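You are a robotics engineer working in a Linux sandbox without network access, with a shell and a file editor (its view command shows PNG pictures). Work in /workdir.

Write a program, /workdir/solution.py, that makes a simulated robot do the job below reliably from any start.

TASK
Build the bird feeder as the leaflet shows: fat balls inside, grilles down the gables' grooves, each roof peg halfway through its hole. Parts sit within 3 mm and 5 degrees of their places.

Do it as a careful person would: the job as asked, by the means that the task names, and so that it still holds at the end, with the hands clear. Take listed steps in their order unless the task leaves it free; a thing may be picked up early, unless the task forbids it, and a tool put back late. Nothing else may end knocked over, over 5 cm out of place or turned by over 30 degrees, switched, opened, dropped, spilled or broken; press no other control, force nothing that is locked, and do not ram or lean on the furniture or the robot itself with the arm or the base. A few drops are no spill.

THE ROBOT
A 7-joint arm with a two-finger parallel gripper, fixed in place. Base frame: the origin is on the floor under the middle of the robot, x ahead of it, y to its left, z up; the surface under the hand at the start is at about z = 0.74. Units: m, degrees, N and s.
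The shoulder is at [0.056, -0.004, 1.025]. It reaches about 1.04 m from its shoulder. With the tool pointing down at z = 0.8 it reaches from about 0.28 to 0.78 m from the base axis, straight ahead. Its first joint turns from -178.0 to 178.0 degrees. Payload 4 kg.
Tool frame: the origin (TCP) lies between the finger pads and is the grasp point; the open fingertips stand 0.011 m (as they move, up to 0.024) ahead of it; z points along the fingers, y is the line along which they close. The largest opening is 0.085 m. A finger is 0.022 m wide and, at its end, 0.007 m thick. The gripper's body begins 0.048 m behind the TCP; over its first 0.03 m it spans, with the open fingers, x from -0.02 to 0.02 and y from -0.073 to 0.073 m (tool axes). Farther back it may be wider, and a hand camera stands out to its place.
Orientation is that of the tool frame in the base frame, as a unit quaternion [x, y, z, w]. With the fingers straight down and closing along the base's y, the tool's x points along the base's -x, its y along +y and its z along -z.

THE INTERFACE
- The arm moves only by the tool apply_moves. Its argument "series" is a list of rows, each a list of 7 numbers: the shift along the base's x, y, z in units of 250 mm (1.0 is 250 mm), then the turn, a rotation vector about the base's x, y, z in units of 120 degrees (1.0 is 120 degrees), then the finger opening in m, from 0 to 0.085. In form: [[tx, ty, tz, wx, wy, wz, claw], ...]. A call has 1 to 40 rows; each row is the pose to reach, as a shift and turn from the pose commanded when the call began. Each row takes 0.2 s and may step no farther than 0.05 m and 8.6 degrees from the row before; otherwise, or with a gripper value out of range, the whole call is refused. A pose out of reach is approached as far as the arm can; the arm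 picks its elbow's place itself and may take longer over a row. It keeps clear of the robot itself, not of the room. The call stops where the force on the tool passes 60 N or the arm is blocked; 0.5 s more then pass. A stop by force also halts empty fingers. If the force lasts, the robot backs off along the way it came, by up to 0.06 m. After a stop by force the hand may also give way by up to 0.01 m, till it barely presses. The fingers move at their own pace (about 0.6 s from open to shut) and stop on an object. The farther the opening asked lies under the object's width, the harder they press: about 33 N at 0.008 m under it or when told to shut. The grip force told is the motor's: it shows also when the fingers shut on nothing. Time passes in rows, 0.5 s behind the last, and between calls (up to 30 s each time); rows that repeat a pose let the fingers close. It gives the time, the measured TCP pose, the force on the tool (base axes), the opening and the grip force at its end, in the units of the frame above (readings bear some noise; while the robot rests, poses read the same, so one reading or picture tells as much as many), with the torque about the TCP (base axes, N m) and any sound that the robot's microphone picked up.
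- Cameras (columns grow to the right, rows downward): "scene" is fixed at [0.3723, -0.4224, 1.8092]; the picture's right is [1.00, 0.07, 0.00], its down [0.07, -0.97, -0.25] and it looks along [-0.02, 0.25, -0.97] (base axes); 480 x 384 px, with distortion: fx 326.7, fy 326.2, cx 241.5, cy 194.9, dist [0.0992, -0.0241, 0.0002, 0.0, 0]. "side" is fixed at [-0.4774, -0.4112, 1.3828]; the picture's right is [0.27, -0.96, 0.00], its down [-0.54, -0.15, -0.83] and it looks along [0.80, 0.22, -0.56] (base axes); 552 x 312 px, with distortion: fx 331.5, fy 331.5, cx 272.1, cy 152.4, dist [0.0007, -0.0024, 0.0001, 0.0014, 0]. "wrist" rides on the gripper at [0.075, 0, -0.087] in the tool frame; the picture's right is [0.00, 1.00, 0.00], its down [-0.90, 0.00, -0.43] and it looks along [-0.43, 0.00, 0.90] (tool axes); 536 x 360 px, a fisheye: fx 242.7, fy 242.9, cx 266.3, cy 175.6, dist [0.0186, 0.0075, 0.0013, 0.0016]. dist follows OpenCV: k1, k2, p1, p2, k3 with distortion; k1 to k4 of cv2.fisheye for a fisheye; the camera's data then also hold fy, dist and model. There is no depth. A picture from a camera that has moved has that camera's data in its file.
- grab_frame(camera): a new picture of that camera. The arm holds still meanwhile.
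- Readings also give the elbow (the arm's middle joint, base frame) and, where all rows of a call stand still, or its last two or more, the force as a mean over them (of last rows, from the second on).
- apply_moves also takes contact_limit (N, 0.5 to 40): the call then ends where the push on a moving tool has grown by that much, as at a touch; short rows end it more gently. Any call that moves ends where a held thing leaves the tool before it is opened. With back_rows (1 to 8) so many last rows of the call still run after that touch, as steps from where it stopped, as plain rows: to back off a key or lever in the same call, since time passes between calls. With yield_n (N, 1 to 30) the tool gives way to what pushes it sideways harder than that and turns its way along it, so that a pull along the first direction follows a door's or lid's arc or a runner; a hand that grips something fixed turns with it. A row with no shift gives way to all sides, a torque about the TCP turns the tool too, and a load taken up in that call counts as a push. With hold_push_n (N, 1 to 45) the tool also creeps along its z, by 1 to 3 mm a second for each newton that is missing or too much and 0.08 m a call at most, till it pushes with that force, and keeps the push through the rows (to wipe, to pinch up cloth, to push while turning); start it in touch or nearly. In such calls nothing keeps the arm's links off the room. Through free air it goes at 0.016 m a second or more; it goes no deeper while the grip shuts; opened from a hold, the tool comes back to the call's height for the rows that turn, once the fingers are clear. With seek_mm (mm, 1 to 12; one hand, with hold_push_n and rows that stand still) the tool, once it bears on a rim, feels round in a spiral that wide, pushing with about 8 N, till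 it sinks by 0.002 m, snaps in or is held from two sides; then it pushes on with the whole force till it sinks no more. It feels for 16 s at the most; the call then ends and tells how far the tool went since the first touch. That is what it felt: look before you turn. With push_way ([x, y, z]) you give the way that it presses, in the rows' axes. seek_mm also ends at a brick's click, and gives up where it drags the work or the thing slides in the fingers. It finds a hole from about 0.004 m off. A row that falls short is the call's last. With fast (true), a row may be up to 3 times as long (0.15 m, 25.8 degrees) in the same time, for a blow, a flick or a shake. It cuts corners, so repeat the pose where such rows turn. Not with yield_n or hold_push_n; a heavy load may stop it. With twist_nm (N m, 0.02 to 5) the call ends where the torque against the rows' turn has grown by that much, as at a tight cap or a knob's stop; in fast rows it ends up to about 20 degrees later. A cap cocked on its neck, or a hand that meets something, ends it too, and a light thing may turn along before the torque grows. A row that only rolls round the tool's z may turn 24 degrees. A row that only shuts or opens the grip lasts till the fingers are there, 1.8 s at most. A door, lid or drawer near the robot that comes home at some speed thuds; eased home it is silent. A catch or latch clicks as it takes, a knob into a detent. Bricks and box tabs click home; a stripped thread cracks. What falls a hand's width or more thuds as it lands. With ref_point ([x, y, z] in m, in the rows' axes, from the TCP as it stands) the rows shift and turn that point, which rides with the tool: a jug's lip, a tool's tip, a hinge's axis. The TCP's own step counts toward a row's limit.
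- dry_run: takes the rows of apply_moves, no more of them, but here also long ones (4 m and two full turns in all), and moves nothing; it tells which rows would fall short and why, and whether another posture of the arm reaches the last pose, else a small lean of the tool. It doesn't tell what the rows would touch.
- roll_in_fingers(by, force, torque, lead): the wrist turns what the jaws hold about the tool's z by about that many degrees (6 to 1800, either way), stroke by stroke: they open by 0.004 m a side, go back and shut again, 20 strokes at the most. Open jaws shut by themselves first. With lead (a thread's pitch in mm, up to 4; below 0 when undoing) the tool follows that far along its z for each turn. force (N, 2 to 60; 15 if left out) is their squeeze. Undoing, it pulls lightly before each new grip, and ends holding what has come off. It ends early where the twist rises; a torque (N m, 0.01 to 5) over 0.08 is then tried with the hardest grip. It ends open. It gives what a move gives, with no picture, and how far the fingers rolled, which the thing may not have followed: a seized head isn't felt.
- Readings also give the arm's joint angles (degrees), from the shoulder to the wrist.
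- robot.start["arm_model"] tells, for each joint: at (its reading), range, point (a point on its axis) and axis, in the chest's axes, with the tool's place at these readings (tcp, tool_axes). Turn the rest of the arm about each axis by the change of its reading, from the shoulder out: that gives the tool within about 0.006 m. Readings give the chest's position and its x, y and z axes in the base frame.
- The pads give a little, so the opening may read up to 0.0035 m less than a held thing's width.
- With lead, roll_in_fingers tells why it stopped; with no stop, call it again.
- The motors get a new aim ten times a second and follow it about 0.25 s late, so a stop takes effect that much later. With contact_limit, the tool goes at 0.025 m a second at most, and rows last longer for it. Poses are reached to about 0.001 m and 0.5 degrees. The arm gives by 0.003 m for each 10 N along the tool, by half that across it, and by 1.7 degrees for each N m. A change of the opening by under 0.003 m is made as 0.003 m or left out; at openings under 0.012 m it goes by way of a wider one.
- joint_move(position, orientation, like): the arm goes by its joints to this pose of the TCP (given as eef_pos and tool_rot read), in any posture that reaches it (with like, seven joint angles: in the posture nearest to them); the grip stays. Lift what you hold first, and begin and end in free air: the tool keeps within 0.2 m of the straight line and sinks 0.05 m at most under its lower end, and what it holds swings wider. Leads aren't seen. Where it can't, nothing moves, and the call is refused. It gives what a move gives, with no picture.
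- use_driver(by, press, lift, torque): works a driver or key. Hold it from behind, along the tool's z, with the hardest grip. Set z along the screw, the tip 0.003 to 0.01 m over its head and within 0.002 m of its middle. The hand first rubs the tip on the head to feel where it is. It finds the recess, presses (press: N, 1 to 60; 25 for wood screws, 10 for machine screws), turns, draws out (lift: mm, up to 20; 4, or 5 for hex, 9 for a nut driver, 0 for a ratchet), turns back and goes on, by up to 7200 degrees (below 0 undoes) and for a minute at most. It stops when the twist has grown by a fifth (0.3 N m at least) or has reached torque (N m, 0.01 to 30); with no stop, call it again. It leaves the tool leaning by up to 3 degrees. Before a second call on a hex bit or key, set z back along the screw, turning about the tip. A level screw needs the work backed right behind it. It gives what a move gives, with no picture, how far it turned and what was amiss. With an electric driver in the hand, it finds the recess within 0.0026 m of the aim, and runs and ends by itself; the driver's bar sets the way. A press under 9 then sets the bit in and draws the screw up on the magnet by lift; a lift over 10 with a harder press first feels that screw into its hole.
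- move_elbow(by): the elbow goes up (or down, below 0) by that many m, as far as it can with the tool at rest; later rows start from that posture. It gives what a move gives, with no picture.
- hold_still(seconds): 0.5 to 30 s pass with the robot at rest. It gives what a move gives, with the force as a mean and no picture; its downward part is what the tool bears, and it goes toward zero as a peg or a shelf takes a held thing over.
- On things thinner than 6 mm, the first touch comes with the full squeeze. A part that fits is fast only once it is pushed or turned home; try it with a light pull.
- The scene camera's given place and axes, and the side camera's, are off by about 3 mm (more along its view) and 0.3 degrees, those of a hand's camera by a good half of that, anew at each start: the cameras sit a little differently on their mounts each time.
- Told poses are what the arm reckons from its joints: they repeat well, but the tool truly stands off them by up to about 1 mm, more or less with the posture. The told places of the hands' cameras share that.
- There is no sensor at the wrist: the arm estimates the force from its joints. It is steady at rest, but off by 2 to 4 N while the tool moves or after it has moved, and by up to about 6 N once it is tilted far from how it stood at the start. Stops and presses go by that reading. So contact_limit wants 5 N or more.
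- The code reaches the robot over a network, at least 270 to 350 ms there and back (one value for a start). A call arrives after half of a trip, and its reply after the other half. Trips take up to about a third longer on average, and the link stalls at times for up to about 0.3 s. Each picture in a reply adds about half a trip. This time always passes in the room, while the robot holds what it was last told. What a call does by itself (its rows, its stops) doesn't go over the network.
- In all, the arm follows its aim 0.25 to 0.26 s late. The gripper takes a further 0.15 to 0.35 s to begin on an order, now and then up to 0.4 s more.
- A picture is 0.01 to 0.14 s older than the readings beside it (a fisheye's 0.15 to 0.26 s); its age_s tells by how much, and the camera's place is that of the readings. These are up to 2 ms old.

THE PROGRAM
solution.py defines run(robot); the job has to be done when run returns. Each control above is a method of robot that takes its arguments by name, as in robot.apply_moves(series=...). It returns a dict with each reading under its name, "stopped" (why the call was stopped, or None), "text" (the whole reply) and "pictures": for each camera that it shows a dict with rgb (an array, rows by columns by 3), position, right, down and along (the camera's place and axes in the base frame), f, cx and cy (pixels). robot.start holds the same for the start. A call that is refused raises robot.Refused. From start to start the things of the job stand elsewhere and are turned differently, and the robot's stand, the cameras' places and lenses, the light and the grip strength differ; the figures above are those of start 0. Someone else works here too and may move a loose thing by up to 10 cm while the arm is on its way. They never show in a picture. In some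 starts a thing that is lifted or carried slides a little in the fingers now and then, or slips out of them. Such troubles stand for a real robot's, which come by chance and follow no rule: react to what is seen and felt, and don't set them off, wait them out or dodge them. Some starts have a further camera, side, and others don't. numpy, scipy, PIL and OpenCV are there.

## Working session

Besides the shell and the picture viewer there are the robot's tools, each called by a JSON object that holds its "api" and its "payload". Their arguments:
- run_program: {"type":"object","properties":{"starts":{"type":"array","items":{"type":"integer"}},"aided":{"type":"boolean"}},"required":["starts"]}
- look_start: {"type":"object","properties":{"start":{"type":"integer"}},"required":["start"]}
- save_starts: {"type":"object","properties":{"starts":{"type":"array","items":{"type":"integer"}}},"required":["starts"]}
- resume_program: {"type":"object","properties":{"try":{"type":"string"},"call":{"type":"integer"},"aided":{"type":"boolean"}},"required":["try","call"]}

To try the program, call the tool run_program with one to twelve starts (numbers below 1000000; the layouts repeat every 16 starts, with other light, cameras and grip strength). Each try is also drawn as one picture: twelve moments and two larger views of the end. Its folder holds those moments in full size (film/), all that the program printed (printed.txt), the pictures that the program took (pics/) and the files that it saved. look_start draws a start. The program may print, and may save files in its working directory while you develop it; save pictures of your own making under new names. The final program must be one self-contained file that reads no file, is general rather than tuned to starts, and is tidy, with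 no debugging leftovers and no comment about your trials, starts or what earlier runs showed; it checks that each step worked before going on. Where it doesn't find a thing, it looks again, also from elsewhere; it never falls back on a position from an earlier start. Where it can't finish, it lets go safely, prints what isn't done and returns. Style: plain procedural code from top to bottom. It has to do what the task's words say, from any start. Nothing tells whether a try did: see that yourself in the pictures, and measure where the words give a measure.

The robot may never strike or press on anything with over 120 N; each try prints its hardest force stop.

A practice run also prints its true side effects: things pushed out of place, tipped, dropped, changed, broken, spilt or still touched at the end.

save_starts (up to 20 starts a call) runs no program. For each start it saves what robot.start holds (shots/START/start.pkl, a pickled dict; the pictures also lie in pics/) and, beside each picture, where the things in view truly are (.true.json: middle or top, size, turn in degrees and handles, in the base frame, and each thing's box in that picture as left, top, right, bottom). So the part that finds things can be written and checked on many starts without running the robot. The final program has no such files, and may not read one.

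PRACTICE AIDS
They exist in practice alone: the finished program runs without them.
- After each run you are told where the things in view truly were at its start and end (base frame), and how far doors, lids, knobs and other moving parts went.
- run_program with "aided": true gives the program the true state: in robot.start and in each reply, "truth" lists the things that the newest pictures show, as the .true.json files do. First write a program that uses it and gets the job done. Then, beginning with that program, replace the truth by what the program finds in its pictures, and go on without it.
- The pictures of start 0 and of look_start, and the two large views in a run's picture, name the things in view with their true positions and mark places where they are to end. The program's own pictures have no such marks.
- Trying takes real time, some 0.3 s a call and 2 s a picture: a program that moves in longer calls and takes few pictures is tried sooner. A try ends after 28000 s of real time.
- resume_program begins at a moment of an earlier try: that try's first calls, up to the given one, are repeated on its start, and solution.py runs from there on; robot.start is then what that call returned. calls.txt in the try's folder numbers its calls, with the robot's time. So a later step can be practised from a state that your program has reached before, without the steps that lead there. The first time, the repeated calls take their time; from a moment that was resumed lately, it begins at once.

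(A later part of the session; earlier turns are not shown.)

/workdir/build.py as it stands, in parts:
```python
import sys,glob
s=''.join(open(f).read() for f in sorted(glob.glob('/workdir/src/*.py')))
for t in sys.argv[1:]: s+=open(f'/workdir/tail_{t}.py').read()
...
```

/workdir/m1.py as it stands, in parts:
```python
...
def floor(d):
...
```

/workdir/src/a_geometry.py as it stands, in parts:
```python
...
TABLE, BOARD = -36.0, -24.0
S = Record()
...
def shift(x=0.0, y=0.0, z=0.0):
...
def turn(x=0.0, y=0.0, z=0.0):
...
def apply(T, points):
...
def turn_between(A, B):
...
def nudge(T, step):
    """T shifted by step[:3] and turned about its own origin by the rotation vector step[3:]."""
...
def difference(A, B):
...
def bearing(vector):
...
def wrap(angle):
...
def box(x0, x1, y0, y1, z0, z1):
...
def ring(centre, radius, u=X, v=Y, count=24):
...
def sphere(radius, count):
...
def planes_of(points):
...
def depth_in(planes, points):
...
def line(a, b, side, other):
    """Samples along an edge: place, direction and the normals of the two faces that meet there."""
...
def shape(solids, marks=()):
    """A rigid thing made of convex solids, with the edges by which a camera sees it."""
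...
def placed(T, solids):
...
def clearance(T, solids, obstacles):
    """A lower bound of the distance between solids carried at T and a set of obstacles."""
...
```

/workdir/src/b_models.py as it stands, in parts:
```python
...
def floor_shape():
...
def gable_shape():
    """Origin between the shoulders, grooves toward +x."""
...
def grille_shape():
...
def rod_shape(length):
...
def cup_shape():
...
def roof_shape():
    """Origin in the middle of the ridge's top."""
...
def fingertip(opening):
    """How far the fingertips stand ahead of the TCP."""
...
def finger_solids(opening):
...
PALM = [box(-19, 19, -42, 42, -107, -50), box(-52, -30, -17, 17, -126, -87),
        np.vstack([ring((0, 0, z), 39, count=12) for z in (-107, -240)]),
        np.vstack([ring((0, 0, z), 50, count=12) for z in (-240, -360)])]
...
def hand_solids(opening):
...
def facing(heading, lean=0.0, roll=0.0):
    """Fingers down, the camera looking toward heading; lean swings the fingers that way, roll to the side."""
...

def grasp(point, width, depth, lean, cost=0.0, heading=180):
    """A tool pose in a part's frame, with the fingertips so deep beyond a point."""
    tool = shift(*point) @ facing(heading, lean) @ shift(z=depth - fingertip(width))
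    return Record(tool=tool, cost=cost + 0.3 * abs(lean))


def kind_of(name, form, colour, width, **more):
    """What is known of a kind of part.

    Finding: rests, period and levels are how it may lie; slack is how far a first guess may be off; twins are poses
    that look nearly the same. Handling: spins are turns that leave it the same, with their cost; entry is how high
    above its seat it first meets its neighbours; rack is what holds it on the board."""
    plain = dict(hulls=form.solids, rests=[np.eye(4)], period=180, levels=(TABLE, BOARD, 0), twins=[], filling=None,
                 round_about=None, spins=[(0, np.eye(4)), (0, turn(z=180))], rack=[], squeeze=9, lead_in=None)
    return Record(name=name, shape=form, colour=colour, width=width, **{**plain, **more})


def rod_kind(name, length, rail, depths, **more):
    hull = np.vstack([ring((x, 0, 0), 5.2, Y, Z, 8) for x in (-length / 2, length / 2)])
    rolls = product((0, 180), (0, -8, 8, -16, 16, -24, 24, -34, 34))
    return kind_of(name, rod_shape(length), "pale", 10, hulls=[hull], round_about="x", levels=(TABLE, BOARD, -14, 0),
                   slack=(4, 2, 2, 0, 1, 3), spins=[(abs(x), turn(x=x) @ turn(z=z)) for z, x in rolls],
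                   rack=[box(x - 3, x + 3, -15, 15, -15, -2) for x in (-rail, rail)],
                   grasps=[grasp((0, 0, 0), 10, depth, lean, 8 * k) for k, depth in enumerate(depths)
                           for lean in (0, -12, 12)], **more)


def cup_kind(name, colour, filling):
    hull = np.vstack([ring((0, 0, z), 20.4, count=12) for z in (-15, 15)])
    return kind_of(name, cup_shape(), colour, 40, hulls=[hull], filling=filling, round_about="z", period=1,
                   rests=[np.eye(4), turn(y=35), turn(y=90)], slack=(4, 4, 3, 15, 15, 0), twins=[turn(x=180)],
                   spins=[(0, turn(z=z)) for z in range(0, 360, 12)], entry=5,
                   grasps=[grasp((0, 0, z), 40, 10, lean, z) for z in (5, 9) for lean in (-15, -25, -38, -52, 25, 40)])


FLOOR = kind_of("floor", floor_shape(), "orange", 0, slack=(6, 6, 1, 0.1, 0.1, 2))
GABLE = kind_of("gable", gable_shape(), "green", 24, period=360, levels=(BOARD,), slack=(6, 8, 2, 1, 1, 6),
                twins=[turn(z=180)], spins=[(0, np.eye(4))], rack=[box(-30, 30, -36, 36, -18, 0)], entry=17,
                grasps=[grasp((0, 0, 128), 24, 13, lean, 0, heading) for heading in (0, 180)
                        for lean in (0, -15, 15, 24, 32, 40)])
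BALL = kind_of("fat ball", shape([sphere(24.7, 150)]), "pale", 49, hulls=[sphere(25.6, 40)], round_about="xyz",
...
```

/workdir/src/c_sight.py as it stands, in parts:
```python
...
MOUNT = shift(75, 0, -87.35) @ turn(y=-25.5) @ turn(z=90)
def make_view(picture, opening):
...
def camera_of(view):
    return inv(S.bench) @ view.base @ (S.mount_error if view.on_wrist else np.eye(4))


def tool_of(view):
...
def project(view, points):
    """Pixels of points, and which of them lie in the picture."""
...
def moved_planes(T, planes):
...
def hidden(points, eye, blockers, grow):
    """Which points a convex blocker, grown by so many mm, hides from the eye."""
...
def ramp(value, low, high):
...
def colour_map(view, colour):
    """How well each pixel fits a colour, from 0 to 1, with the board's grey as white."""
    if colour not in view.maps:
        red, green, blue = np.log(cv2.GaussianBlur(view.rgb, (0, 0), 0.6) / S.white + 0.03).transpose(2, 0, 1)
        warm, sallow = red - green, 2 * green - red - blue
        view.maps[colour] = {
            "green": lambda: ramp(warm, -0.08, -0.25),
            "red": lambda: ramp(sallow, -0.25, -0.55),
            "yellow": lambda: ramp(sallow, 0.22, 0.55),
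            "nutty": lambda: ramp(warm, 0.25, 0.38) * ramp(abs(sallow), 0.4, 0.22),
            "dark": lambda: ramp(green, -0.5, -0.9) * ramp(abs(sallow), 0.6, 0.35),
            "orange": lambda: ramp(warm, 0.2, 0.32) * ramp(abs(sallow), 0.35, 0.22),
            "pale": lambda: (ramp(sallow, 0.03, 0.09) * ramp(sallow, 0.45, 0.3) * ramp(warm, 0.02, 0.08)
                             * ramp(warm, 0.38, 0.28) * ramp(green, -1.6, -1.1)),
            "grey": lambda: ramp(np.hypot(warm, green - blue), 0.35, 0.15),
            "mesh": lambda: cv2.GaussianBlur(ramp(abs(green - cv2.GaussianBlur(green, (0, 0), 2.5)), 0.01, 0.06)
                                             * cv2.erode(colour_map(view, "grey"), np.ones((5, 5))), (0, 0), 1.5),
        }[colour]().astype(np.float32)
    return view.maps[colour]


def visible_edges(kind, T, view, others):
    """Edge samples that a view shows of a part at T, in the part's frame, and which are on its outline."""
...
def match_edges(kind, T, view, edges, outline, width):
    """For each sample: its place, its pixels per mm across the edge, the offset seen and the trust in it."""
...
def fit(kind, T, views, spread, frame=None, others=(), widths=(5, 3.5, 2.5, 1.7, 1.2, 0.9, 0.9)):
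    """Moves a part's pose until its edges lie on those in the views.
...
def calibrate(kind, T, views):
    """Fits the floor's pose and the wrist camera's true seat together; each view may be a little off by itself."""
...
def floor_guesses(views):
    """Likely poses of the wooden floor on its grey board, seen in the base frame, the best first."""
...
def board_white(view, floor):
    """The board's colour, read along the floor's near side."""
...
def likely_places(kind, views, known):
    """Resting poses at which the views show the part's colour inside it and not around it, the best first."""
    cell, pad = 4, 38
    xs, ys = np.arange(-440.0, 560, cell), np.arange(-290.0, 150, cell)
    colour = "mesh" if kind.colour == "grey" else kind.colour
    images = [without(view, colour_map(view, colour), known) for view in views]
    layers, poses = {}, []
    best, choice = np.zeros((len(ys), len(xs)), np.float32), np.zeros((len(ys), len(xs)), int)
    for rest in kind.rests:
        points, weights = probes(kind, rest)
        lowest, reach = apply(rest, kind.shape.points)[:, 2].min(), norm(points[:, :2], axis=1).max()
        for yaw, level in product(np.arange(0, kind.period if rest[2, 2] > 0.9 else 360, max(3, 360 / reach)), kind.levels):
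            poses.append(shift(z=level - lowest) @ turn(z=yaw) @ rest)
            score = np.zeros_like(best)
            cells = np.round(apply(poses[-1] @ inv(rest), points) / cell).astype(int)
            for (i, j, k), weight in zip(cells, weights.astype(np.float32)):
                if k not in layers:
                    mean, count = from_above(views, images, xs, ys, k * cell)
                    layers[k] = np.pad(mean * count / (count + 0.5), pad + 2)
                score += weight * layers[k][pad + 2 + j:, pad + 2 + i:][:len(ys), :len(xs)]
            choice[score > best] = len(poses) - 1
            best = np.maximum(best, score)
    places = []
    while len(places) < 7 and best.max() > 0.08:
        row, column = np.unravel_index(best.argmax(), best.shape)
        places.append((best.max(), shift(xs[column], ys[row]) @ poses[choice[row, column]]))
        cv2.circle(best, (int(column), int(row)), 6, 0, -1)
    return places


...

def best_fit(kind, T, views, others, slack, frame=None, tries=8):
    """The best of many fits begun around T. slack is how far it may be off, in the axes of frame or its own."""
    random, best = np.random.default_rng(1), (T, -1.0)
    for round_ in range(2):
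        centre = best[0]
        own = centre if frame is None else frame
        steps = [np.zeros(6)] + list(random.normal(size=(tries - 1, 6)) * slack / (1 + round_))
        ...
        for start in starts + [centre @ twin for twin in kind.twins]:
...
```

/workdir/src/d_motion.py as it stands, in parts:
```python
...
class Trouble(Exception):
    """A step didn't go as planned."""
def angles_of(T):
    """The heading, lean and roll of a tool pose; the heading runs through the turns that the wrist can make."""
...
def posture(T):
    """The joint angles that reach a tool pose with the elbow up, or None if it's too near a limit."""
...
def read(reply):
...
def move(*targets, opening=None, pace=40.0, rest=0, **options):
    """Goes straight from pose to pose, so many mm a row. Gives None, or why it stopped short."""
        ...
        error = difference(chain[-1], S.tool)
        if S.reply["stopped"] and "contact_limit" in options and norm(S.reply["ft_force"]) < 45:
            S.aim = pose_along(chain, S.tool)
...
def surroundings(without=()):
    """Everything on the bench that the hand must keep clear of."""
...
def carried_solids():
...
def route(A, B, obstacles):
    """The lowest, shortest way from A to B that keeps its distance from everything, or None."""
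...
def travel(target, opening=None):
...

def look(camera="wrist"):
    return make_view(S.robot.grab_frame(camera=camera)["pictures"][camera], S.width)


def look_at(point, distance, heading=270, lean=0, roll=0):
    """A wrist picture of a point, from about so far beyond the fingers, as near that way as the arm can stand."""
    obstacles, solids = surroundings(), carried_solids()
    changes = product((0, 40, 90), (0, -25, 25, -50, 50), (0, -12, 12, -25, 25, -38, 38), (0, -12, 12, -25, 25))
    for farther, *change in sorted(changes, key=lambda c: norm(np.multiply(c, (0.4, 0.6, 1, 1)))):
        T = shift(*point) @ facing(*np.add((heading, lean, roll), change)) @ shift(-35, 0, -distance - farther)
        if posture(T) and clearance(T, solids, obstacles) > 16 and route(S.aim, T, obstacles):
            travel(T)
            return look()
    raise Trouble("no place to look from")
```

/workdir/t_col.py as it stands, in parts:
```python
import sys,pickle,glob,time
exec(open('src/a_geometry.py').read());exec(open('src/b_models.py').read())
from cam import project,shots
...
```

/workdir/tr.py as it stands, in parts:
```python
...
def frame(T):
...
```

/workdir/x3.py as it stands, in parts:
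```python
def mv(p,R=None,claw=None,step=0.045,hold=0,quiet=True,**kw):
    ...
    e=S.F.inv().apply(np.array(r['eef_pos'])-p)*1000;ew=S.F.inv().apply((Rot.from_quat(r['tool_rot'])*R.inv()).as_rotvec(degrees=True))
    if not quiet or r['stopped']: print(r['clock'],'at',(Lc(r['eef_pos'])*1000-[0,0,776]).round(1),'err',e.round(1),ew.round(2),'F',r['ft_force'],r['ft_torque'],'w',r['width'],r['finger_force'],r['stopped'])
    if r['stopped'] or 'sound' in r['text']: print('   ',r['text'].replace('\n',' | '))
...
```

View /workdir/v/o.png

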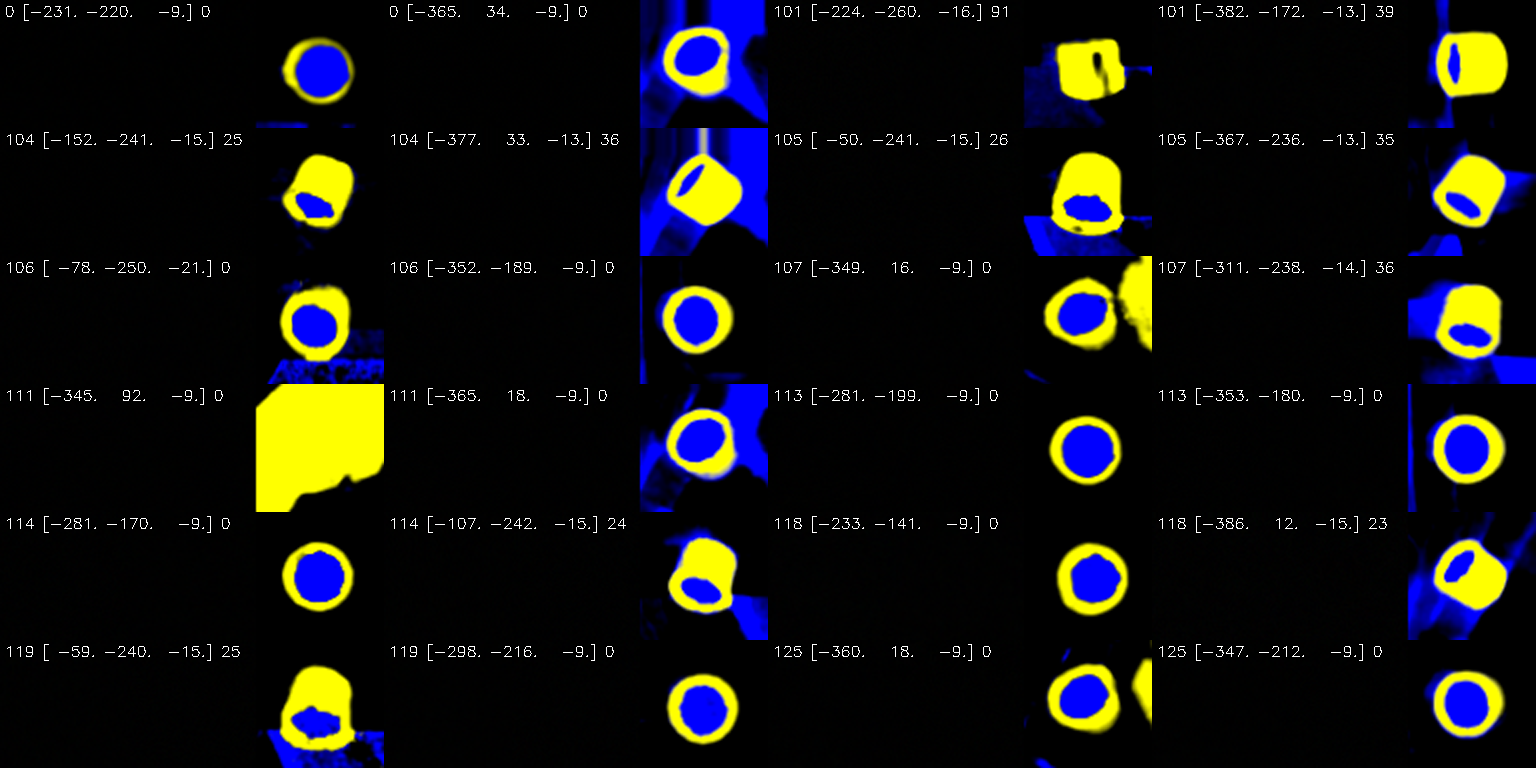

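```bash
cd /workdir; python - <<'E'
import re
s=open('src/c_sight.py').read()
s=s.replace('"yellow": lambda: ramp(sallow, 0.22, 0.55),','"yellow": lambda: ramp(sallow, 0.22, 0.55) * ramp(warm, -0.08, 0.0),')
s=s.replace('''    places = []
    while len(places) < 7''','''    best *= 1 - 0.5 * ramp(abs(xs), 400, 480).astype(np.float32)
    places = []
    while len(places) < 7''')
s=s.replace('''def best_fit(''','''def grooves_forward(T, views, others):
    """A gable's pose, turned so that +x is the face on which the views show grooves."""
    scores = []
    for pose in (T, T @ turn(z=180)):
        trust = [np.full(4, 0.25)]
        for view in views:
            edges, outline = visible_edges(GABLE, pose, view, others)
            grooves = (edges[:, 6] + edges[:, 9] > 1.99) & (edges[:, 2] < 100)
            if grooves.any():
                trust.append(match_edges(GABLE, pose, view, edges[grooves], outline[grooves], 1.2)[3])
        scores.append(np.concatenate(trust).mean())
    note('grooves', np.round(scores, 2))
    return T if scores[0] >= scores[1] else T @ turn(z=180)


def best_fit(''')
open('src/c_sight.py','w').write(s)

s=open('src/b_models.py').read()
a=s.index('def grasp(')
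s=s[:a]+'''def grasp(point, width, depth, lean, cost=0.0, heading=180):
    """A tool pose in a part's frame, with the fingertips so deep beyond a point."""
    return Record(tool=shift(*point) @ facing(heading, lean) @ shift(z=depth - fingertip(width)), cost=cost)


def kind_of(name, form, colour, width, **more):
    """What is known of a kind of part.

    Finding: rests, period and levels are how it may lie; slack is how far a first guess may be off; twins are poses
    that look nearly the same. Handling: spins are turns that leave it the same; entry is how far before its seat
    it first meets its neighbours; rack is what holds it on the board."""
    kind = Record(name=name, shape=form, colour=colour, width=width, hulls=form.solids, rests=[np.eye(4)], period=180,
                  levels=(TABLE, BOARD, 0), twins=[], filling=None, round_about="", spins=[np.eye(4), turn(z=180)],
                  rack=[], squeeze=9, gape=16)
    vars(kind).update(more)
    kind.hull_planes = [planes_of(points) for points in kind.hulls]
    return kind


def rod_kind(name, length, rail, depths, **more):
    hull = np.vstack([ring((x, 0, 0), 5.2, Y, Z, 8) for x in (-length / 2, length / 2)])
    rolls = product((0, 180), (0, -8, 8, -16, 16, -24, 24, -34, 34))
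    return kind_of(name, rod_shape(length), "pale", 10, hulls=[hull], round_about="x", levels=(TABLE, BOARD, -14, 0),
                   slack=(4, 2, 2, 0, 1, 3), spins=[turn(x=x) @ turn(z=z) for z, x in rolls],
                   rack=[box(x - 3, x + 3, -15, 15, -15, -2) for x in (-rail, rail)],
                   grasps=[grasp((0, 0, 0), 10, depth, lean, 8 * k) for k, depth in enumerate(depths)
                           for lean in (0, -12, 12)], **more)


def cup_kind(name, colour, filling):
    hull = np.vstack([ring((0, 0, z), 20.4, count=12) for z in (-15, 15)])
    return kind_of(name, cup_shape(), colour, 40, hulls=[hull], filling=filling, round_about="z", period=1,
                   rests=[np.eye(4), turn(y=35), turn(y=90)], slack=(4, 4, 3, 15, 15, 0), twins=[turn(x=180)],
                   spins=[turn(z=z) for z in range(0, 360, 12)], entry=5,
                   grasps=[grasp((0, 0, z), 40, 10, lean, z) for z in (5, 9) for lean in (-15, -25, -38, -52, 25, 40)])


FLOOR = kind_of("floor", floor_shape(), "orange", 0, levels=(BOARD,), slack=(6, 6, 1, 0.1, 0.1, 2))
GABLE = kind_of("gable", gable_shape(), "green", 24, levels=(BOARD,), slack=(6, 8, 2, 1, 1, 6), spins=[np.eye(4)],
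                rack=[box(-30, 30, -36, 36, -18, 0)], entry=17,
                grasps=[grasp((0, 0, 128), 24, 13, lean, 0, heading) for heading in (0, 180)
                        for lean in (0, -15, 15, 24, 32, 40)])
BALL = kind_of("fat ball", shape([sphere(24.7, 150)]), "pale", 49, hulls=[sphere(25.6, 40)], round_about="xyz",
               period=1, levels=(TABLE, BOARD, -19, 0), slack=(3, 3, 3, 0, 0, 0), squeeze=5, entry=38,
               spins=[turn(z=z) @ turn(x=x, y=y)
                      for z, x, y in product(range(0, 360, 15), (0, -12, 12, -24, 24), (0, -12, 12, -24, 24, -36, 36))],
               grasps=[grasp((0, 0, 0), 49, 10, 0)])
PERCH = rod_kind("perch", 200, 70, (7, 3.5), entry=12)
PEG = rod_kind("roof peg", 56, 18, (4.5, 3.2), entry=15)
SEED_CUP = cup_kind("sunflower seed cup", "red", "dark")
NUT_CUP = cup_kind("peanut cup", "yellow", "nutty")
GRILLE = kind_of("grille", grille_shape(), "grey", 4, levels=(BOARD,), slack=(14, 4, 1, 1, 1, 2), entry=101,
                 rack=[box(x - 13, x + 13, -12, 12, -40, -14) for x in (-78, 78)],
                 grasps=[grasp((22, 0, 36), 4, 14, lean) for lean in (0, 10)])
ROOF = kind_of("roof", roof_shape(), "red", 17, levels=(BOARD,), slack=(8, 8, 2, 2, 2, 5), entry=33,
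               grasps=[grasp((0, 0, 9), 17, 7 - abs(lean) / 5, lean) for lean in (0, -12, 12)])

LEAFLET = [(GABLE, shift(-88)), (GABLE, shift(88) @ turn(z=180)),
           (BALL, shift(0, 0, 21)), (BALL, shift(-52, 0, 21)), (BALL, shift(52, 0, 21)),
           (PERCH, shift(0, 66, 17)), (PERCH, shift(0, -66, 17)),
           (SEED_CUP, shift(-132, 0, 11)), (NUT_CUP, shift(132, 0, 11)),
           (GRILLE, shift(0, 31, 40)), (GRILLE, shift(0, -31, 40)),
           (ROOF, shift(0, 0, 118)), (PEG, shift(-88, 0, 125)), (PEG, shift(88, 0, 125) @ turn(z=180))]
'''
open('src/b_models.py','w').write(s)

s=open('src/d_motion.py').read()
a=s.index('def look(')
s=s[:a]+'''def look(camera="wrist"):
    return make_view(S.robot.grab_frame(camera=camera)["pictures"][camera], S.width)


def look_at(point, distance, heading=270, lean=0, roll=0, blockers=()):
    """A wrist picture of a point, from about so far beyond the fingers, as near that way as the arm can stand."""
    obstacles, solids = surroundings(), carried_solids()
    changes = product((0, 40, 90), (0, -25, 25, -50, 50), (0, -12, 12, -25, 25, -38, 38), (0, -12, 12, -25, 25))
    changes = sorted(changes, key=lambda c: norm(np.multiply(c, (0.4, 0.6, 1, 1))))
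    for screens, (farther, *change) in product((list(blockers), []), changes):
        T = shift(*point) @ facing(*np.add((heading, lean, roll), change)) @ shift(-35, 0, -distance - farther)
        if (posture(T) and not hidden(np.array([point]), (T @ MOUNT)[:3, 3], screens, 2)[0]
                and clearance(T, solids, obstacles) > 16 and route(S.aim, T, obstacles)):
            travel(T)
            return look()
    raise Trouble("no place to look from")
'''
open('src/d_motion.py','w').write(s)
E
cat > src/e_find.py <<'E'


# ---------------------------------------------------------------- finding things

OVERVIEW = [((-60, -90, -10), 200, 180, 0), ((-280, -60, -10), 200, 180, 10), ((-270, -130, -10), 200, 270, -15),
            ((-250, -20, -10), 200, 300, -25), ((0, -170, -10), 170, 270, 0), ((300, -150, -10), 190, 270, 0),
            ((330, -60, -10), 190, 360, 0)]
FLOOR_VIEWS = [((60, 0, 0), 100, 360, 0), ((-40, 0, 0), 100, 360, 15), ((0, 0, 0), 90, 270, -25),
               ((-70, 0, 0), 90, 180, -5), ((50, 0, 0), 110, 180, 30)]
UNEXPLORED = [box(-400, -190, -260, 115, BOARD, 140), box(-400, 560, -260, 115, BOARD, 45)]
NARROW = (2.5, 1.7, 1.2, 0.9, 0.9)


def part_of(kind):
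    return Record(kind=kind, pose=None, seat=None)


def blockers(part):
    """The planes of all that may hide a part."""
    planes = [planes_of(points) for points in S.racks]
    for other in S.parts:
        pose = S.tool @ S.grip if other is S.held else other.pose
        if other is not part and pose is not None:
            planes += moved_planes(pose, other.kind.hull_planes)
    return planes


def plainest(kind, T):
    """The same pose of a round part, without any turn about its own round axis."""
    if not kind.round_about:
        return T
    x, z = T[:3, 0] if kind.round_about == "x" else X, T[:3, 2] if kind.round_about == "z" else Z
    y = np.cross(z, x) / norm(np.cross(z, x))
    plain = T.copy()
    plain[:3, :3] = np.c_[x, y, np.cross(x, y)] if kind.round_about == "x" else np.c_[np.cross(y, z), y, z]
    return plain


def middle_of(part):
    return apply(part.pose, part.kind.shape.points.mean(axis=0))


def identify(kind, views):
    """Gives a pose to as many missing parts of a kind as the views show."""
    for part in [part for part in S.parts if part.kind is kind and part.pose is None]:
        others = [other for other in S.parts if other.pose is not None and other is not S.held]
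        alike = [points for other in others if other.kind.colour == kind.colour and kind is not GABLE
                 for points in placed(other.pose, other.kind.hulls)]
        taken = [p for other in others for p in moved_planes(other.pose, other.kind.hull_planes)]
        found = []
        for score, guess in likely_places(kind, views, alike):
            near = sorted([view for view in views if project(view, guess[None, :3, 3])[1][0]],
                          key=lambda view: norm(camera_of(view)[:3, 3] - guess[:3, 3]))[:4]
            pose, support = best_fit(kind, guess, near, blockers(part), kind.slack, tries=6)
            points = apply(pose, kind.shape.points)
            core = 0.5 * (points + points.mean(axis=0))
            overlap = max([(depth_in(planes, core) > -4).mean() for planes in taken], default=0)
            note('   candidate', kind.name, p6(pose), round(score, 2), round(support, 2), round(overlap, 2))
            if support > 0.36 and overlap < 0.2 and points[:, 2].min() > TABLE - 8:
                found.append((support * np.sqrt(score), plainest(kind, pose)))
        if not found:
            return
        part.pose = max(found, key=lambda entry: entry[0])[1]
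        note('found', kind.name, p6(part.pose), off(kind, part.pose))


def set_bench(T):
    """Moves the bench frame to the level pose nearest to T."""
    level = shift(*T[:2, 3]) @ turn(z=bearing(T[:3, 0]))
    S.bench, S.aim, S.tool = S.bench @ level, inv(level) @ S.aim, inv(level) @ S.tool


def find_floor():
    """Takes the hand over the feeder's floor and puts the bench frame there."""
    views = [make_view(picture, S.width) for picture in S.robot.start["pictures"].values()]
    for attempt in range(4):
        set_bench(floor_guesses(views)[0] if attempt == 0 else inv(S.bench) @ shift(z=776) @ floor_guesses(views)[0])
        over = shift(0, -120, 250) @ facing(270)
        lifted = shift(z=max(0, 250 - S.aim[2, 3])) @ S.aim
        if posture(over) and not move(lifted, shift(*over[:3, 3] - lifted[:3, 3]) @ lifted):
            goal = S.bench @ over
            read(S.robot.joint_move(position=(goal[:3, 3] / 1000).tolist(), like=[float(q) for q in posture(over)],
                                    orientation=Rotation.from_matrix(goal[:3, :3]).as_quat().tolist()))
            S.aim = over
            view = look()
            S.white = board_white(view, np.eye(4))
            if S.white is not None:
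                pose, support = fit(FLOOR, np.eye(4), [view], (15, 15, 4, 0.1, 0.1, 4),
                                    widths=(12, 9, 7, 5, 3.5, 2.5, 1.7, 1.2, 0.9))
                note('floor', p6(pose), support)
                if support > 0.5:
                    set_bench(pose)
                    return view
        S.bench, S.aim = shift(z=776), inv(shift(z=776)) @ S.bench @ S.aim
        move(shift(y=(120, -240, 120, 0)[attempt], z=40) @ S.aim)
        views = [look(), look("scene")]
    raise Trouble("the feeder's floor wasn't found")


def survey():
    """Looks over the whole bench, learns how the wrist camera sits and finds the parts."""
    views = [find_floor()] + [look_at(*entry) for entry in OVERVIEW + FLOOR_VIEWS]
    S.floor.pose = calibrate(FLOOR, np.eye(4), views)
    note('calibrated', p6(S.floor.pose), p6(S.mount_error))
    S.racks = []
    for kind in (ROOF, GABLE, GRILLE, PERCH, BALL, PEG, SEED_CUP, NUT_CUP):
        identify(kind, views[:1 + len(OVERVIEW)])
        S.racks += [points for part in S.parts if part.kind is kind and part.pose is not None
                    for points in placed(part.pose, kind.rack)]


def search(kind, near=None):
    """Looks for missing parts of a kind: first round a place, if one is given, then over the whole bench."""
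    def missing():
        return sum(part.kind is kind and part.pose is None for part in S.parts)

    before = missing()
    rounds = [[((near[0], near[1], -10), 190, heading, 0) for heading in (180, 270, 360)]] if near is not None else []
    rounds += [OVERVIEW, [((x, y, -10), 190, heading, lean) for x, y, heading, lean in (
        (330, 20, 180, 0), (400, -150, 300, 0), (100, -180, 200, 0), (0, 60, 270, 0), (-150, -190, 340, 0),
        (-330, -180, 200, 0), (-340, 40, 270, -10), (-340, 40, 180, 0))]]
    for places in rounds:
        identify(kind, [look_at(*entry) for entry in places])
        if missing() < before:
            return
    raise Trouble(f"a {kind.name} wasn't found")


def locate(part):
    """Measures a part from two sides. Gives the views, or None if it is no longer there."""
    kind, others = part.kind, blockers(part)
    sides = ((180, 15), (360, 0)) if kind is GABLE else ((180, 15), (300, 5))
    sides = sorted(sides, key=lambda side: abs(side[0] - angles_of(S.aim)[0]))
    distance = 60 + 0.4 * np.ptp(kind.shape.points, axis=0).max()
    views = [look_at(middle_of(part), distance, *side, blockers=others) for side in sides]
    pose, support = best_fit(kind, part.pose, views, others, kind.slack)
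    pose, support = fit(kind, pose, views, np.add(kind.slack, 0.02), pose, others, NARROW)
    latest = fit(kind, pose, views[-1:], (1, 1, 1, 0.3, 0.3, 0.3), None, others, NARROW)[1]
    note('located', kind.name, p6(pose), round(support, 2), round(latest, 2), off(kind, pose))
    if support < 0.38 or latest < 0.25:
        return None
    part.pose = grooves_forward(pose, views, others) if kind is GABLE else plainest(kind, pose)
    return views
E
cat > src/f_handle.py <<'E'


# ---------------------------------------------------------------- taking and fitting parts

GRIP_SPREAD = (1.0, 0.25, 1.0, 0.3, 1.2, 0.3)
PECKS = [(0, 0), (0, 0)] + [(r * np.cos(a), r * np.sin(a)) for r, count in ((0.7, 6), (1.4, 10))
                            for a in np.arange(count) * 2 * np.pi / count]


def standing_gables():
    return [part for part in S.parts if part.kind is GABLE and part.seat is not None and part is not S.held]


def seat_pose(kind, seat):
    """Where a seat is now: on the floor, between the gables or in one of them."""
    gables = sorted(standing_gables(), key=lambda gable: gable.seat[0, 3])
    if kind is PEG:
        gable = gables[int(seat[0, 3] > 0)]
        return gable.pose @ inv(gable.seat) @ seat
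    if kind in (GRILLE, ROOF):
        height = 100 if kind is GRILLE else 142
        left, right = (apply(inv(S.floor.pose) @ gable.pose, height * Z) for gable in gables)
        return S.floor.pose @ shift(*(left + right) / 2 - height * Z) @ turn(z=bearing(right - left)) @ seat
    return S.floor.pose @ seat


def way_in(kind, seat):
    """For the last stretch: where the hand leaves the part, the way it goes there and where it waits before."""
    pose = seat_pose(kind, seat)
    way = pose[:3, 0] if kind is PEG else -S.floor.pose[:3, 2]
    end = pose @ shift(-21) if kind is PEG else pose
    aside = np.array([-0.35 * seat[0, 3], 0, 12]) if kind is BALL else 0
    return end, way, shift(*aside - (kind.entry + 8) * way) @ end


def tilt_of(T):
    return np.degrees(np.arccos(np.clip(-T[2, 2], -1, 1)))


def best_spin(kind, pose, hold, opening, lifts, obstacles, extra=lambda T: 0):
    """Of the equal ways to lay a grasp on a part, the handiest one that keeps clear: its cost and its spin."""
    solids, best = hand_solids(opening), (np.inf, None)
    tools = [pose @ spin @ hold.tool for spin in kind.spins]
    options = [(0.35 * tilt_of(T) + 0.02 * abs(angles_of(T)[0] - 270), T, spin)
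               for T, spin in zip(tools, kind.spins) if tilt_of(T) < 62 and posture(T)]
    for cost, T, spin in sorted(options, key=lambda option: option[0]):
        if cost > best[0]:
            break
        path = [T, T @ shift(z=-20), T @ shift(z=-45)] + [shift(*lift) @ T for lift in lifts]
        gap = clearance(T, solids, obstacles)
        if gap > 1 and all(posture(P) and posture(shift(y=8) @ P) for P in path):
            gap = min([gap] + [clearance(P, solids, obstacles) for P in path[1:]])
            cost += 3 * max(0, 7 - gap) + extra(T)
            if gap > 1 and cost < best[0]:
                best = cost, spin
    return best


def plan_grasp(part, seat, views=()):
    """The handiest grasp that both takes a part and sets it on a seat, or None."""
    kind, obstacles, plans = part.kind, surroundings([part]), []
    end, way, hover = way_in(kind, seat)
    lifts = [hover[:3, 3] - end[:3, 3], -0.5 * kind.entry * way]
    for hold, gape in product(kind.grasps, (kind.gape, kind.gape / 2)):
        take, first = best_spin(kind, part.pose, hold, kind.width + gape, [35 * Z], obstacles)
        if first is not None:
            leave, last = best_spin(kind, end, hold, kind.width + 7, lifts, obstacles)
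            if last is not None:
                plans.append(Record(cost=hold.cost + take + leave + 1.5 * (kind.gape - gape), tool=hold.tool,
                                    first=first, last=last, opening=kind.width + gape))
    return min(plans, key=lambda plan: plan.cost, default=None)


def close_in(target, way, gaps, points=np.zeros((1, 3))):
    """Nears a tool pose step by step, taking out the arm's lag, until points that ride with the tool are in line."""
    lag = np.zeros(6)
    for step, gap in enumerate(gaps):
        wanted = shift(*-gap * way) @ target
        stopped = move(nudge(wanted, lag), pace=4 if step else 12, contact_limit=8)
        if stopped:
            return stopped
        miss = apply(wanted, points) - apply(S.tool, points)
        miss = norm(miss - np.outer(miss @ way, way), axis=1).max()
        note('      close_in', gap, difference(S.tool, wanted), round(miss, 2))
        if miss < 0.3 and step:
            break
        lag += 0.8 * difference(S.tool, wanted)
    return None


def holding():
    return abs(S.width - S.held.kind.width) < 5 and S.width > 1.2 and S.reply["finger_force"] > 4


def take(part, plan, views):
    """Grips a part as planned and lifts it clear."""
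    kind, others = part.kind, blockers(part)
    travel(part.pose @ plan.first @ plan.tool @ shift(z=-45), plan.opening)
    view = look()
    pose, support = fit(kind, part.pose, [view], (0.7, 0.7, 0.5, 0.2, 0.2, 0.4), None, others, NARROW)
    note('last look', difference(part.pose, pose), round(support, 2), off(kind, pose))
    if support < 0.3:
        raise Trouble(f"the {kind.name} has moved")
    tool = pose @ plan.first @ plan.tool
    lag = difference(S.tool, S.aim)
    stopped = move(nudge(tool, 0.6 * lag), pace=5, contact_limit=8)
    if stopped and norm(difference(S.tool, tool)[:3]) > 2.5:
        move(S.aim @ shift(z=-45), pace=10)
        raise Trouble(f"the hand met something on its way to the {kind.name}")
    move(opening=kind.width - kind.squeeze)
    move(rest=1)
    S.held, S.grip, S.grip_taken, part.pose = part, inv(plan.tool), inv(plan.tool), pose @ plan.first
    note('gripped', round(S.width, 1), S.reply['finger_force'], difference(S.tool, tool))
    if not holding():
        let_go(plan.opening)
        raise Trouble(f"the fingers missed the {kind.name}")
    S.home = S.aim
    rise = 35 + (kind.entry if part.seat is not None else 0)
    part.seat = None
    stopped = move(shift(z=rise) @ S.aim, pace=6)
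    if stopped:
        raise Trouble(stopped)


def let_go(opening):
    """Opens the fingers and draws them off the part."""
    move(opening=opening)
    move(rest=1)
    S.held = None
    move(S.aim @ shift(z=-20), S.aim @ shift(z=-45), pace=8)


def check_grip(view):
    """Measures how the held part sits in the fingers now."""
    kind, tool = S.held.kind, tool_of(view)
    others = blockers(S.held)
    pose, support = fit(kind, tool @ S.grip_taken, [view], GRIP_SPREAD, tool, others, NARROW)
    slid, better = best_fit(kind, tool @ S.grip, [view], others, (5, 0.3, 5, 0.4, 6, 0.4), tool, tries=6)
    note('grip', difference(S.grip_taken, inv(tool) @ pose), round(support, 2), difference(S.grip_taken, inv(tool) @ slid), round(better, 2), off(kind, pose))
    if better > 1.12 * support + 0.02:
        pose, support, S.grip_taken = slid, better, inv(tool) @ slid
    if not holding() or support < 0.25:
        raise Trouble(f"the {kind.name} isn't in the fingers as it was")
    S.grip = inv(tool) @ pose


def check_site(views):
    """Measures the floor and the standing gables afresh; what is fitted already goes along with the floor."""
    pose, support = fit(FLOOR, S.floor.pose, views, (1.5, 1.5, 0.3, 0.04, 0.04, 0.5), None, blockers(S.floor))
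    note('site', difference(S.floor.pose, pose), round(support, 2))
    if support < 0.35:
        raise Trouble("the floor has moved")
    change = pose @ inv(S.floor.pose)
    for part in S.parts:
        if part is S.floor or part.seat is not None:
            part.pose = change @ part.pose
    for gable in standing_gables():
        pose, support = fit(GABLE, gable.pose, views, (0.3, 0.3, 0.2, 0.1, 0.5, 0.4), gable.pose, blockers(gable), NARROW)
        note('   gable', difference(S.floor.pose @ gable.seat, pose), round(support, 2))
        if support > 0.35:
            gable.pose = pose


def leading_points(kind, pose, way):
    """The corners of a part that go in first, in its own frame."""
    ahead = apply(pose, kind.shape.points) @ way
    return kind.shape.points[ahead > ahead.max() - (8 if kind is ROOF else 2)]


def put(part, seat, plan):
    """Carries the held part to its seat, feels it in and lets go."""
    kind = part.kind
    end, way, hover = way_in(kind, seat)
    travel(hover @ plan.last @ inv(S.grip))
    for attempt, (u, v) in enumerate(PECKS):
        if attempt < 2 or attempt % 3 == 0:
            view = look()
            check_grip(view)
            check_site([view])
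        end, way, hover = way_in(kind, seat)
        offset = shift(0, u, v) if kind is PEG else shift(u, v)
        tool = end @ offset @ plan.last @ inv(S.grip)
        points = apply(S.grip, leading_points(kind, end @ plan.last, way))
        stopped = close_in(shift(*-kind.entry * way) @ tool, way, (6, 4.5, 3.5, 2.8, 2.2, 1.8, 1.5), points)
        left = (tool - S.tool)[:3, 3] @ way
        if not stopped:
            stopped = move(shift(*min(left, 9) * way) @ S.aim, pace=1, contact_limit=6)
            left = (tool - S.tool)[:3, 3] @ way
        if not stopped and left > 5:
            stopped = move(shift(*(left - 4) * way) @ S.aim, pace=3, contact_limit=9)
            left = (tool - S.tool)[:3, 3] @ way
        if not stopped:
            stopped = move(shift(*(left + (0 if kind is PEG else 5)) * way) @ S.aim, pace=1, contact_limit=6)
            left = (tool - S.tool)[:3, 3] @ way
        note('put', attempt, round(left, 2), difference(S.tool, tool), S.reply['ft_force'], bool(stopped))
        if not holding():
            raise Trouble(f"the {kind.name} left the fingers")
        if left < min(3, 0.5 * kind.entry):
            part.pose, part.seat = plainest(kind, S.tool @ S.grip), seat
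            let_go(kind.width + 7)
            return
        move(shift(*-(kind.entry + 8 - left) * way) @ S.aim, pace=4)
    raise Trouble(f"the {kind.name} doesn't go in")


def misfit(part):
    """How far a part is off its seat, in mm and degrees."""
    seat = S.floor.pose @ part.seat
    angle = min(norm(turn_between(plainest(part.kind, seat @ spin), part.pose)) for spin in (np.eye(4), turn(z=180)))
    return norm((seat - part.pose)[:3, 3]), angle


def push_peg(part):
    """Pushes a started peg on with the shut fingers until it is halfway through its hole."""
    end = seat_pose(PEG, part.seat)
    tool = end @ shift(-28 - 11) @ shift(z=fingertip(0) - 6) @ facing(180)
    if not posture(tool):
        tool = tool @ turn(z=180)
    start = shift(*-28 * end[:3, 0]) @ tool
    move(shift(z=40) @ start, opening=0, pace=15)
    stopped = move(start, pace=5, contact_limit=8) or move(tool, pace=1.5, contact_limit=9)
    note('pushed', difference(S.tool, tool), S.reply['ft_force'], bool(stopped))
    part.pose = plainest(PEG, shift(*(S.tool - tool)[:3, 3] @ end[:3, 0] * end[:3, 0]) @ end)
    move(shift(*-8 * end[:3, 0]) @ S.aim, shift(*45 * Z - 8 * end[:3, 0]) @ S.aim, pace=8)


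def fit_one(kind, seat):
    """Fetches a loose part of a kind and fits it to a seat."""
    loose = [part for part in S.parts if part.kind is kind and part.seat is None]
    if all(part.pose is None for part in loose):
        search(kind)
    known = [part for part in loose if part.pose is not None]
    part = min(known, key=lambda part: norm((part.pose - seat)[:2, 3]))
    views = locate(part)
    if views is None:
        near, part.pose = part.pose[:3, 3], None
        search(kind, near)
        return False
    plan = plan_grasp(part, seat, views)
    if plan is None:
        raise Trouble(f"no way to grip the {kind.name}")
    note('plan', round(plan.cost, 1), angles_of(part.pose @ plan.first @ plan.tool), angles_of(seat @ plan.last @ plan.tool), plan.opening)
    take(part, plan, views)
    put(part, seat, plan)
    if kind is PEG:
        push_peg(part)
    view = look()
    check_site([view])
    pose, support = fit(kind, part.pose, [view], (2, 2, 1, 1.5, 1.5, 1.5), None, blockers(part), NARROW)
    part.pose = plainest(kind, pose)
    note('FITTED', kind.name, np.round(misfit(part), 1), round(support, 2), p6(inv(S.floor.pose) @ part.pose), true_seat(kind, part.pose))
    return True
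E
cat > src/g_run.py <<'E'


# ---------------------------------------------------------------- the job

def run(robot):
    S.robot, S.bench, S.mount_error = robot, shift(z=776), np.eye(4)
    S.floor, S.held, S.racks = part_of(FLOOR), None, UNEXPLORED
    S.parts = [S.floor] + [part_of(kind) for kind, _ in LEAFLET]
    read(robot.start)
    S.aim, S.opening = S.tool, 85.0
    survey()
    for kind, seat in LEAFLET:
        checkpoint(kind, seat)
        for attempt in range(3):
            if fit_one(kind, seat):
                break
E
cat > tail_log.py <<'E'


# ---- development logging
import pickle, time, traceback, os
np.set_printoptions(suppress=True, linewidth=220, precision=2)
def p6(T): return np.r_[T[:3, 3], Rotation.from_matrix(T[:3, :3]).as_rotvec(degrees=True)].round(2)
LOG = Record(n=0, last=None, t0=time.time(), pics=0, clock=0)
KINDS = {k.name: k for k in (FLOOR, GABLE, BALL, PERCH, PEG, SEED_CUP, NUT_CUP, GRILLE, ROOF)}
TRUE = {'floor': ('feeder floor', 0), 'gable': ('green gable', -62.5), 'fat ball': ('fat ball', 0), 'perch': ('long perch', 0), 'roof peg': ('short roof peg', 0),
        'sunflower seed cup': ('sunflower seed cup', 0), 'peanut cup': ('peanut cup', 0), 'grille': ('wire grille', 0), 'roof': ('red feeder roof', 10)}
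def note(*a):
    with open('log.txt', 'a') as f: f.write(f'[{LOG.n}/{LOG.pics}] ' + ' '.join(str(x) for x in a).replace('  ', ' ').replace('  ', ' ').replace('[ ', '[').replace(' ]', ']') + '\n')
def true_of(kind, T):
    name, dz = TRUE[kind.name]
    c = [(inv(S.bench) @ shift(*np.array(t['centre']) * 1000) @ turn(z=t['yaw']) @ shift(z=dz), t.get('tilt', 0)) for t in LOG.last or [] if t['name'] == name]
    return min(c, key=lambda P: norm((P[0] - T)[:3, 3])) if c else (None, None)
def off(kind, T):
    P, t = true_of(kind, T)
    return '' if P is None else f'vs truth {(T - P)[:3, 3].round(1)} yaw {wrap(bearing(T[:3, 0]) - bearing(P[:3, 0])):.0f} tilt {t}'
def true_seat(kind, T):
    P, t = true_of(kind, T); F, _ = true_of(FLOOR, np.eye(4))
    return '' if P is None else f'TRUE {P[:3, 3].round(1)} yaw {bearing(P[:3, 0]):.0f} tilt {t} floor {None if F is None else F[:3, 3].round(1)}'
def dump(name='log.pkl', **k):
    with open(name, 'ab') as f: pickle.dump(k, f)
def state():
    return dict(bench=S.bench, mount_error=S.mount_error, white=getattr(S, 'white', None), grip=getattr(S, 'grip', None), aim=S.aim, tool=S.tool, opening=S.opening, width=S.width,
                held=next((i for i, p in enumerate(S.parts) if p is S.held), None), parts=[(p.kind.name, p.pose, p.seat) for p in S.parts], racks=S.racks)
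def checkpoint(kind, seat):
    note('=====', kind.name, seat[:3, 3], 'call', LOG.n, 'real', round(time.time() - LOG.t0), 'cpu', round(time.process_time()), 'clock', LOG.clock)
    dump('check.pkl', call=LOG.n, **state())
class Spy:
    def __init__(self, robot): self.robot = robot; self.start = robot.start; self.Refused = robot.Refused
    def __getattr__(self, name):
        def call(**k):
            r = getattr(self.robot, name)(**k); LOG.n += 1; LOG.clock = r.get('clock', LOG.clock)
            if name == 'grab_frame':
                pic = dict(r['pictures'][k['camera']]); pic['rgb'] = cv2.imencode('.png', pic['rgb'])[1]
                LOG.last = r.get('truth'); LOG.pics += 1
                dump(call=LOG.n, pic=pic, truth=r.get('truth'), **state())
            else:
                extra = [l for l in r['text'].split('\n') if 'sound' in l.lower() or 'heard' in l.lower()]
                if extra or (r.get('stopped') and 'contact' not in r['stopped']): note('   !!', r.get('stopped'), extra and extra[0][:200], r['ft_force'])
            return r
        return call
real_run = run
def run(robot):
    try: real_run(Spy(robot))
    except Exception:
        note(traceback.format_exc()); print(traceback.format_exc()[-300:])
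    note('END real', round(time.time() - LOG.t0), 'cpu', round(time.process_time()), 'clock', LOG.clock)
E
cat > dev.py <<'E'
import sys,pickle,glob,time,json,os
for f in sorted(glob.glob('/workdir/src/*.py'))+['/workdir/tail_log.py']: exec(compile(open(f).read(),f,'exec'))
def note(*a): print(*a)
def overlay(view,items,scale=2,crop=None,hand=False,gain=None,at=None):
    g=gain or 150/S.white.mean()
    im=cv2.resize(np.clip(view.lens['rgb'][...,::-1]*float(g),0,255).astype(np.uint8),None,fx=scale,fy=scale,interpolation=cv2.INTER_CUBIC)
    P=lambda u:tuple(np.round((u*scale+(scale-1)/2)*8).astype(int))
    allp=[]
    for it in items:
        kind,T=it[:2];others=it[2] if len(it)>2 else []
        e,o=visible_edges(kind,T,view,others)
        if not len(e): continue
        pts,gain_,off,tr=match_edges(kind,T,view,e,o,1.0);uv=project(view,pts)[0];allp.append(uv)
        for u,w in zip(uv,tr): cv2.circle(im,P(u),9,(0,255,255) if w>.4 else (255,0,255),-1,cv2.LINE_AA,3)
    if hand:
        for s in finger_solids(view.opening)+PALM[:1]:
            e=shape([s]).edges;uv,ok=project(view,apply(tool_of(view),e[:,:3]))
            for u in uv[ok]: cv2.circle(im,P(u),8,(255,255,0),-1,cv2.LINE_AA,3)
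    if crop:
        c=(np.vstack(allp).min(0)+np.vstack(allp).max(0))/2*scale if allp else np.array(im.shape[1::-1])/2
        if at is not None: c=project(view,np.array([at],float))[0][0]*scale
        im=cv2.getRectSubPix(im,crop,tuple(map(float,c.round())))
    return im
def sheet(ims,cols,name='/workdir/v/o.png'):
    ims=list(ims)
    while len(ims)%cols: ims.append(ims[0]*0)
    cv2.imwrite(name,np.vstack([np.hstack(ims[k:k+cols]) for k in range(0,len(ims),cols)]))
def label(im,t): cv2.putText(im,t,(4,16),0,0.5,(0,0,0),3);cv2.putText(im,t,(4,16),0,0.5,(255,255,255),1);return im
def load(run,name='log.pkl'):
    d=sorted(glob.glob(f'/workdir/runs/{run}'))[-1];out=[]
    with open(d+'/'+name,'rb') as f:
        while True:
            try: e=pickle.load(f)
            except EOFError: break
            if 'pic' in e:
                p=dict(e['pic']);p['rgb']=cv2.imdecode(p['rgb'],1);e['view']=make_view(p,e.get('width',e['opening']))
            out.append(e)
    return out
def use(e):
    S.bench,S.mount_error,S.white=e['bench'],e['mount_error'],e['white'];LOG.last=e.get('truth')
    if 'aim' in e:
        S.parts=[part_of(KINDS[n]) for n,_,_ in e['parts']]
        for p,(_,P,s) in zip(S.parts,e['parts']): p.pose,p.seat=P,s
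        S.floor=S.parts[0];S.held=None if e['held'] is None else S.parts[e['held']]
        S.racks,S.grip,S.aim,S.tool,S.opening,S.width=e['racks'],e['grip'],e['aim'],e['tool'],e['opening'],e['width']
def show(e,scale=1,only=None,**k):
    use(e)
    items=[(p.kind,S.tool@S.grip if p is S.held else p.pose,blockers(p)) for p in S.parts if p.pose is not None and (only is None or p.kind in only)]
    return overlay(e['view'],items,scale,**k)
def local_truth(T):
    out=[]
    for t in T or []:
        P=inv(S.bench)@shift(*np.array(t['centre'])*1000)@turn(z=t['yaw']);out.append((t['name'],P,t.get('tilt',0)))
    return out
E
cat > t_survey.py <<'E'
exec(open('dev.py').read())
quiet='-v' not in sys.argv
def note(*a):
    if not (quiet and 'candidate' in a[0]): print('  ',*a)
for run in [a for a in sys.argv[1:] if a!='-v']:
    L=load('008_start'+run)[:13];use(L[-1]);V=[e['view'] for e in L]
    LOG.last=[t for e in L for t in e['truth']]
    S.floor,S.held=part_of(FLOOR),None;S.parts=[S.floor]+[part_of(k) for k,_ in LEAFLET]
    S.floor.pose=calibrate(FLOOR,np.eye(4),V);S.racks=[];t=time.time()
    if quiet: note=lambda *a:None
    for kind in (ROOF, GABLE, GRILLE, PERCH, BALL, PEG, SEED_CUP, NUT_CUP):
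        identify(kind,V[:8])
        S.racks += [points for part in S.parts if part.kind is kind and part.pose is not None for points in placed(part.pose, kind.rack)]
    o=[]
    for p in S.parts[1:]:
        if p.pose is None: o.append(p.kind.name[-5:]+':None');continue
        P,tl=true_of(p.kind,p.pose)
        d=norm((P-p.pose)[:3,3]) if P is not None else 99
        o.append(f'{p.kind.name[-5:]}:{d:.0f}'+(f'/{np.degrees(np.arccos(p.pose[2,2]))-tl:.0f}' if p.kind.filling and P is not None else ''))
    print(run,f'{time.time()-t:.0f}s',' '.join(o))
E
(python t_survey.py 0 101 104 105 106 107 > /tmp/a.txt 2>&1 &  python t_survey.py 111 113 114 118 119 125 > /tmp/b.txt 2>&1; wait); cat /tmp/a.txt /tmp/b.txt
```

```text
0 35s gable:2 gable:2  ball:3  ball:3  ball:5 perch:2 perch:2 d cup:4/102 t cup:3/5 rille:2 rille:2 roof:1 f peg:2 f peg:2
101 28s gable:1 gable:1  ball:0  ball:2  ball:1 perch:2 perch:2 d cup:3/1 t cup:4/67 rille:2 rille:15 roof:1 f peg:3 f peg:4
104 28s gable:2 gable:2  ball:2  ball:2  ball:2 perch:2 perch:3 d cup:5/1 t cup:1/-1 rille:1 rille:2 roof:2 f peg:3 f peg:2
105 30s gable:2 gable:2  ball:1  ball:0  ball:2 perch:1 perch:1 d cup:3/2 t cup:1/0 rille:1 rille:1 roof:1 f peg:1 f peg:1
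106 33s gable:4 gable:3  ball:3  ball:3  ball:2 perch:4 perch:4 d cup:4/2 t cup:3/2 rille:2 rille:3 roof:3 f peg:5 f peg:5
107 30s gable:2 gable:1  ball:1  ball:2  ball:1 perch:1 perch:2 d cup:3/4 t cup:894/179 rille:2 rille:1 roof:1 f peg:2 f peg:2
111 34s gable:2 gable:1  ball:1  ball:2  ball:0 perch:1 perch:1 d cup:2/100 t cup:804/154 rille:8 rille:2 roof:1 f peg:2 f peg:2
113 28s gable:1 gable:0  ball:1  ball:1  ball:1 perch:1 perch:1 d cup:5/90 t cup:1/3 rille:3 rille:1 roof:1 f peg:2 f peg:2
114 28s gable:1 gable:1  ball:1  ball:1  ball:1 perch:1 perch:1 d cup:2/-2 t cup:1/2 rille:1 rille:2 roof:0 f peg:3 f peg:3
118 29s gable:1 gable:1  ball:0  ball:2  ball:1 perch:2 perch:1 d cup:4/5 t cup:2/5 rille:2 rille:2 roof:0 f peg:2 f peg:1
119 32s gable:2 gable:2  ball:2  ball:2  ball:2 perch:2 perch:2 d cup:2/3 t cup:567/114 rille:1 rille:2 roof:1 f peg:3 f peg:1
125 31s gable:3 gable:3  ball:2  ball:2  ball:2 perch:2 perch:4 d cup:5/84 t cup:813/149 rille:1 rille:2 roof:3 f peg:5 f peg:4
```

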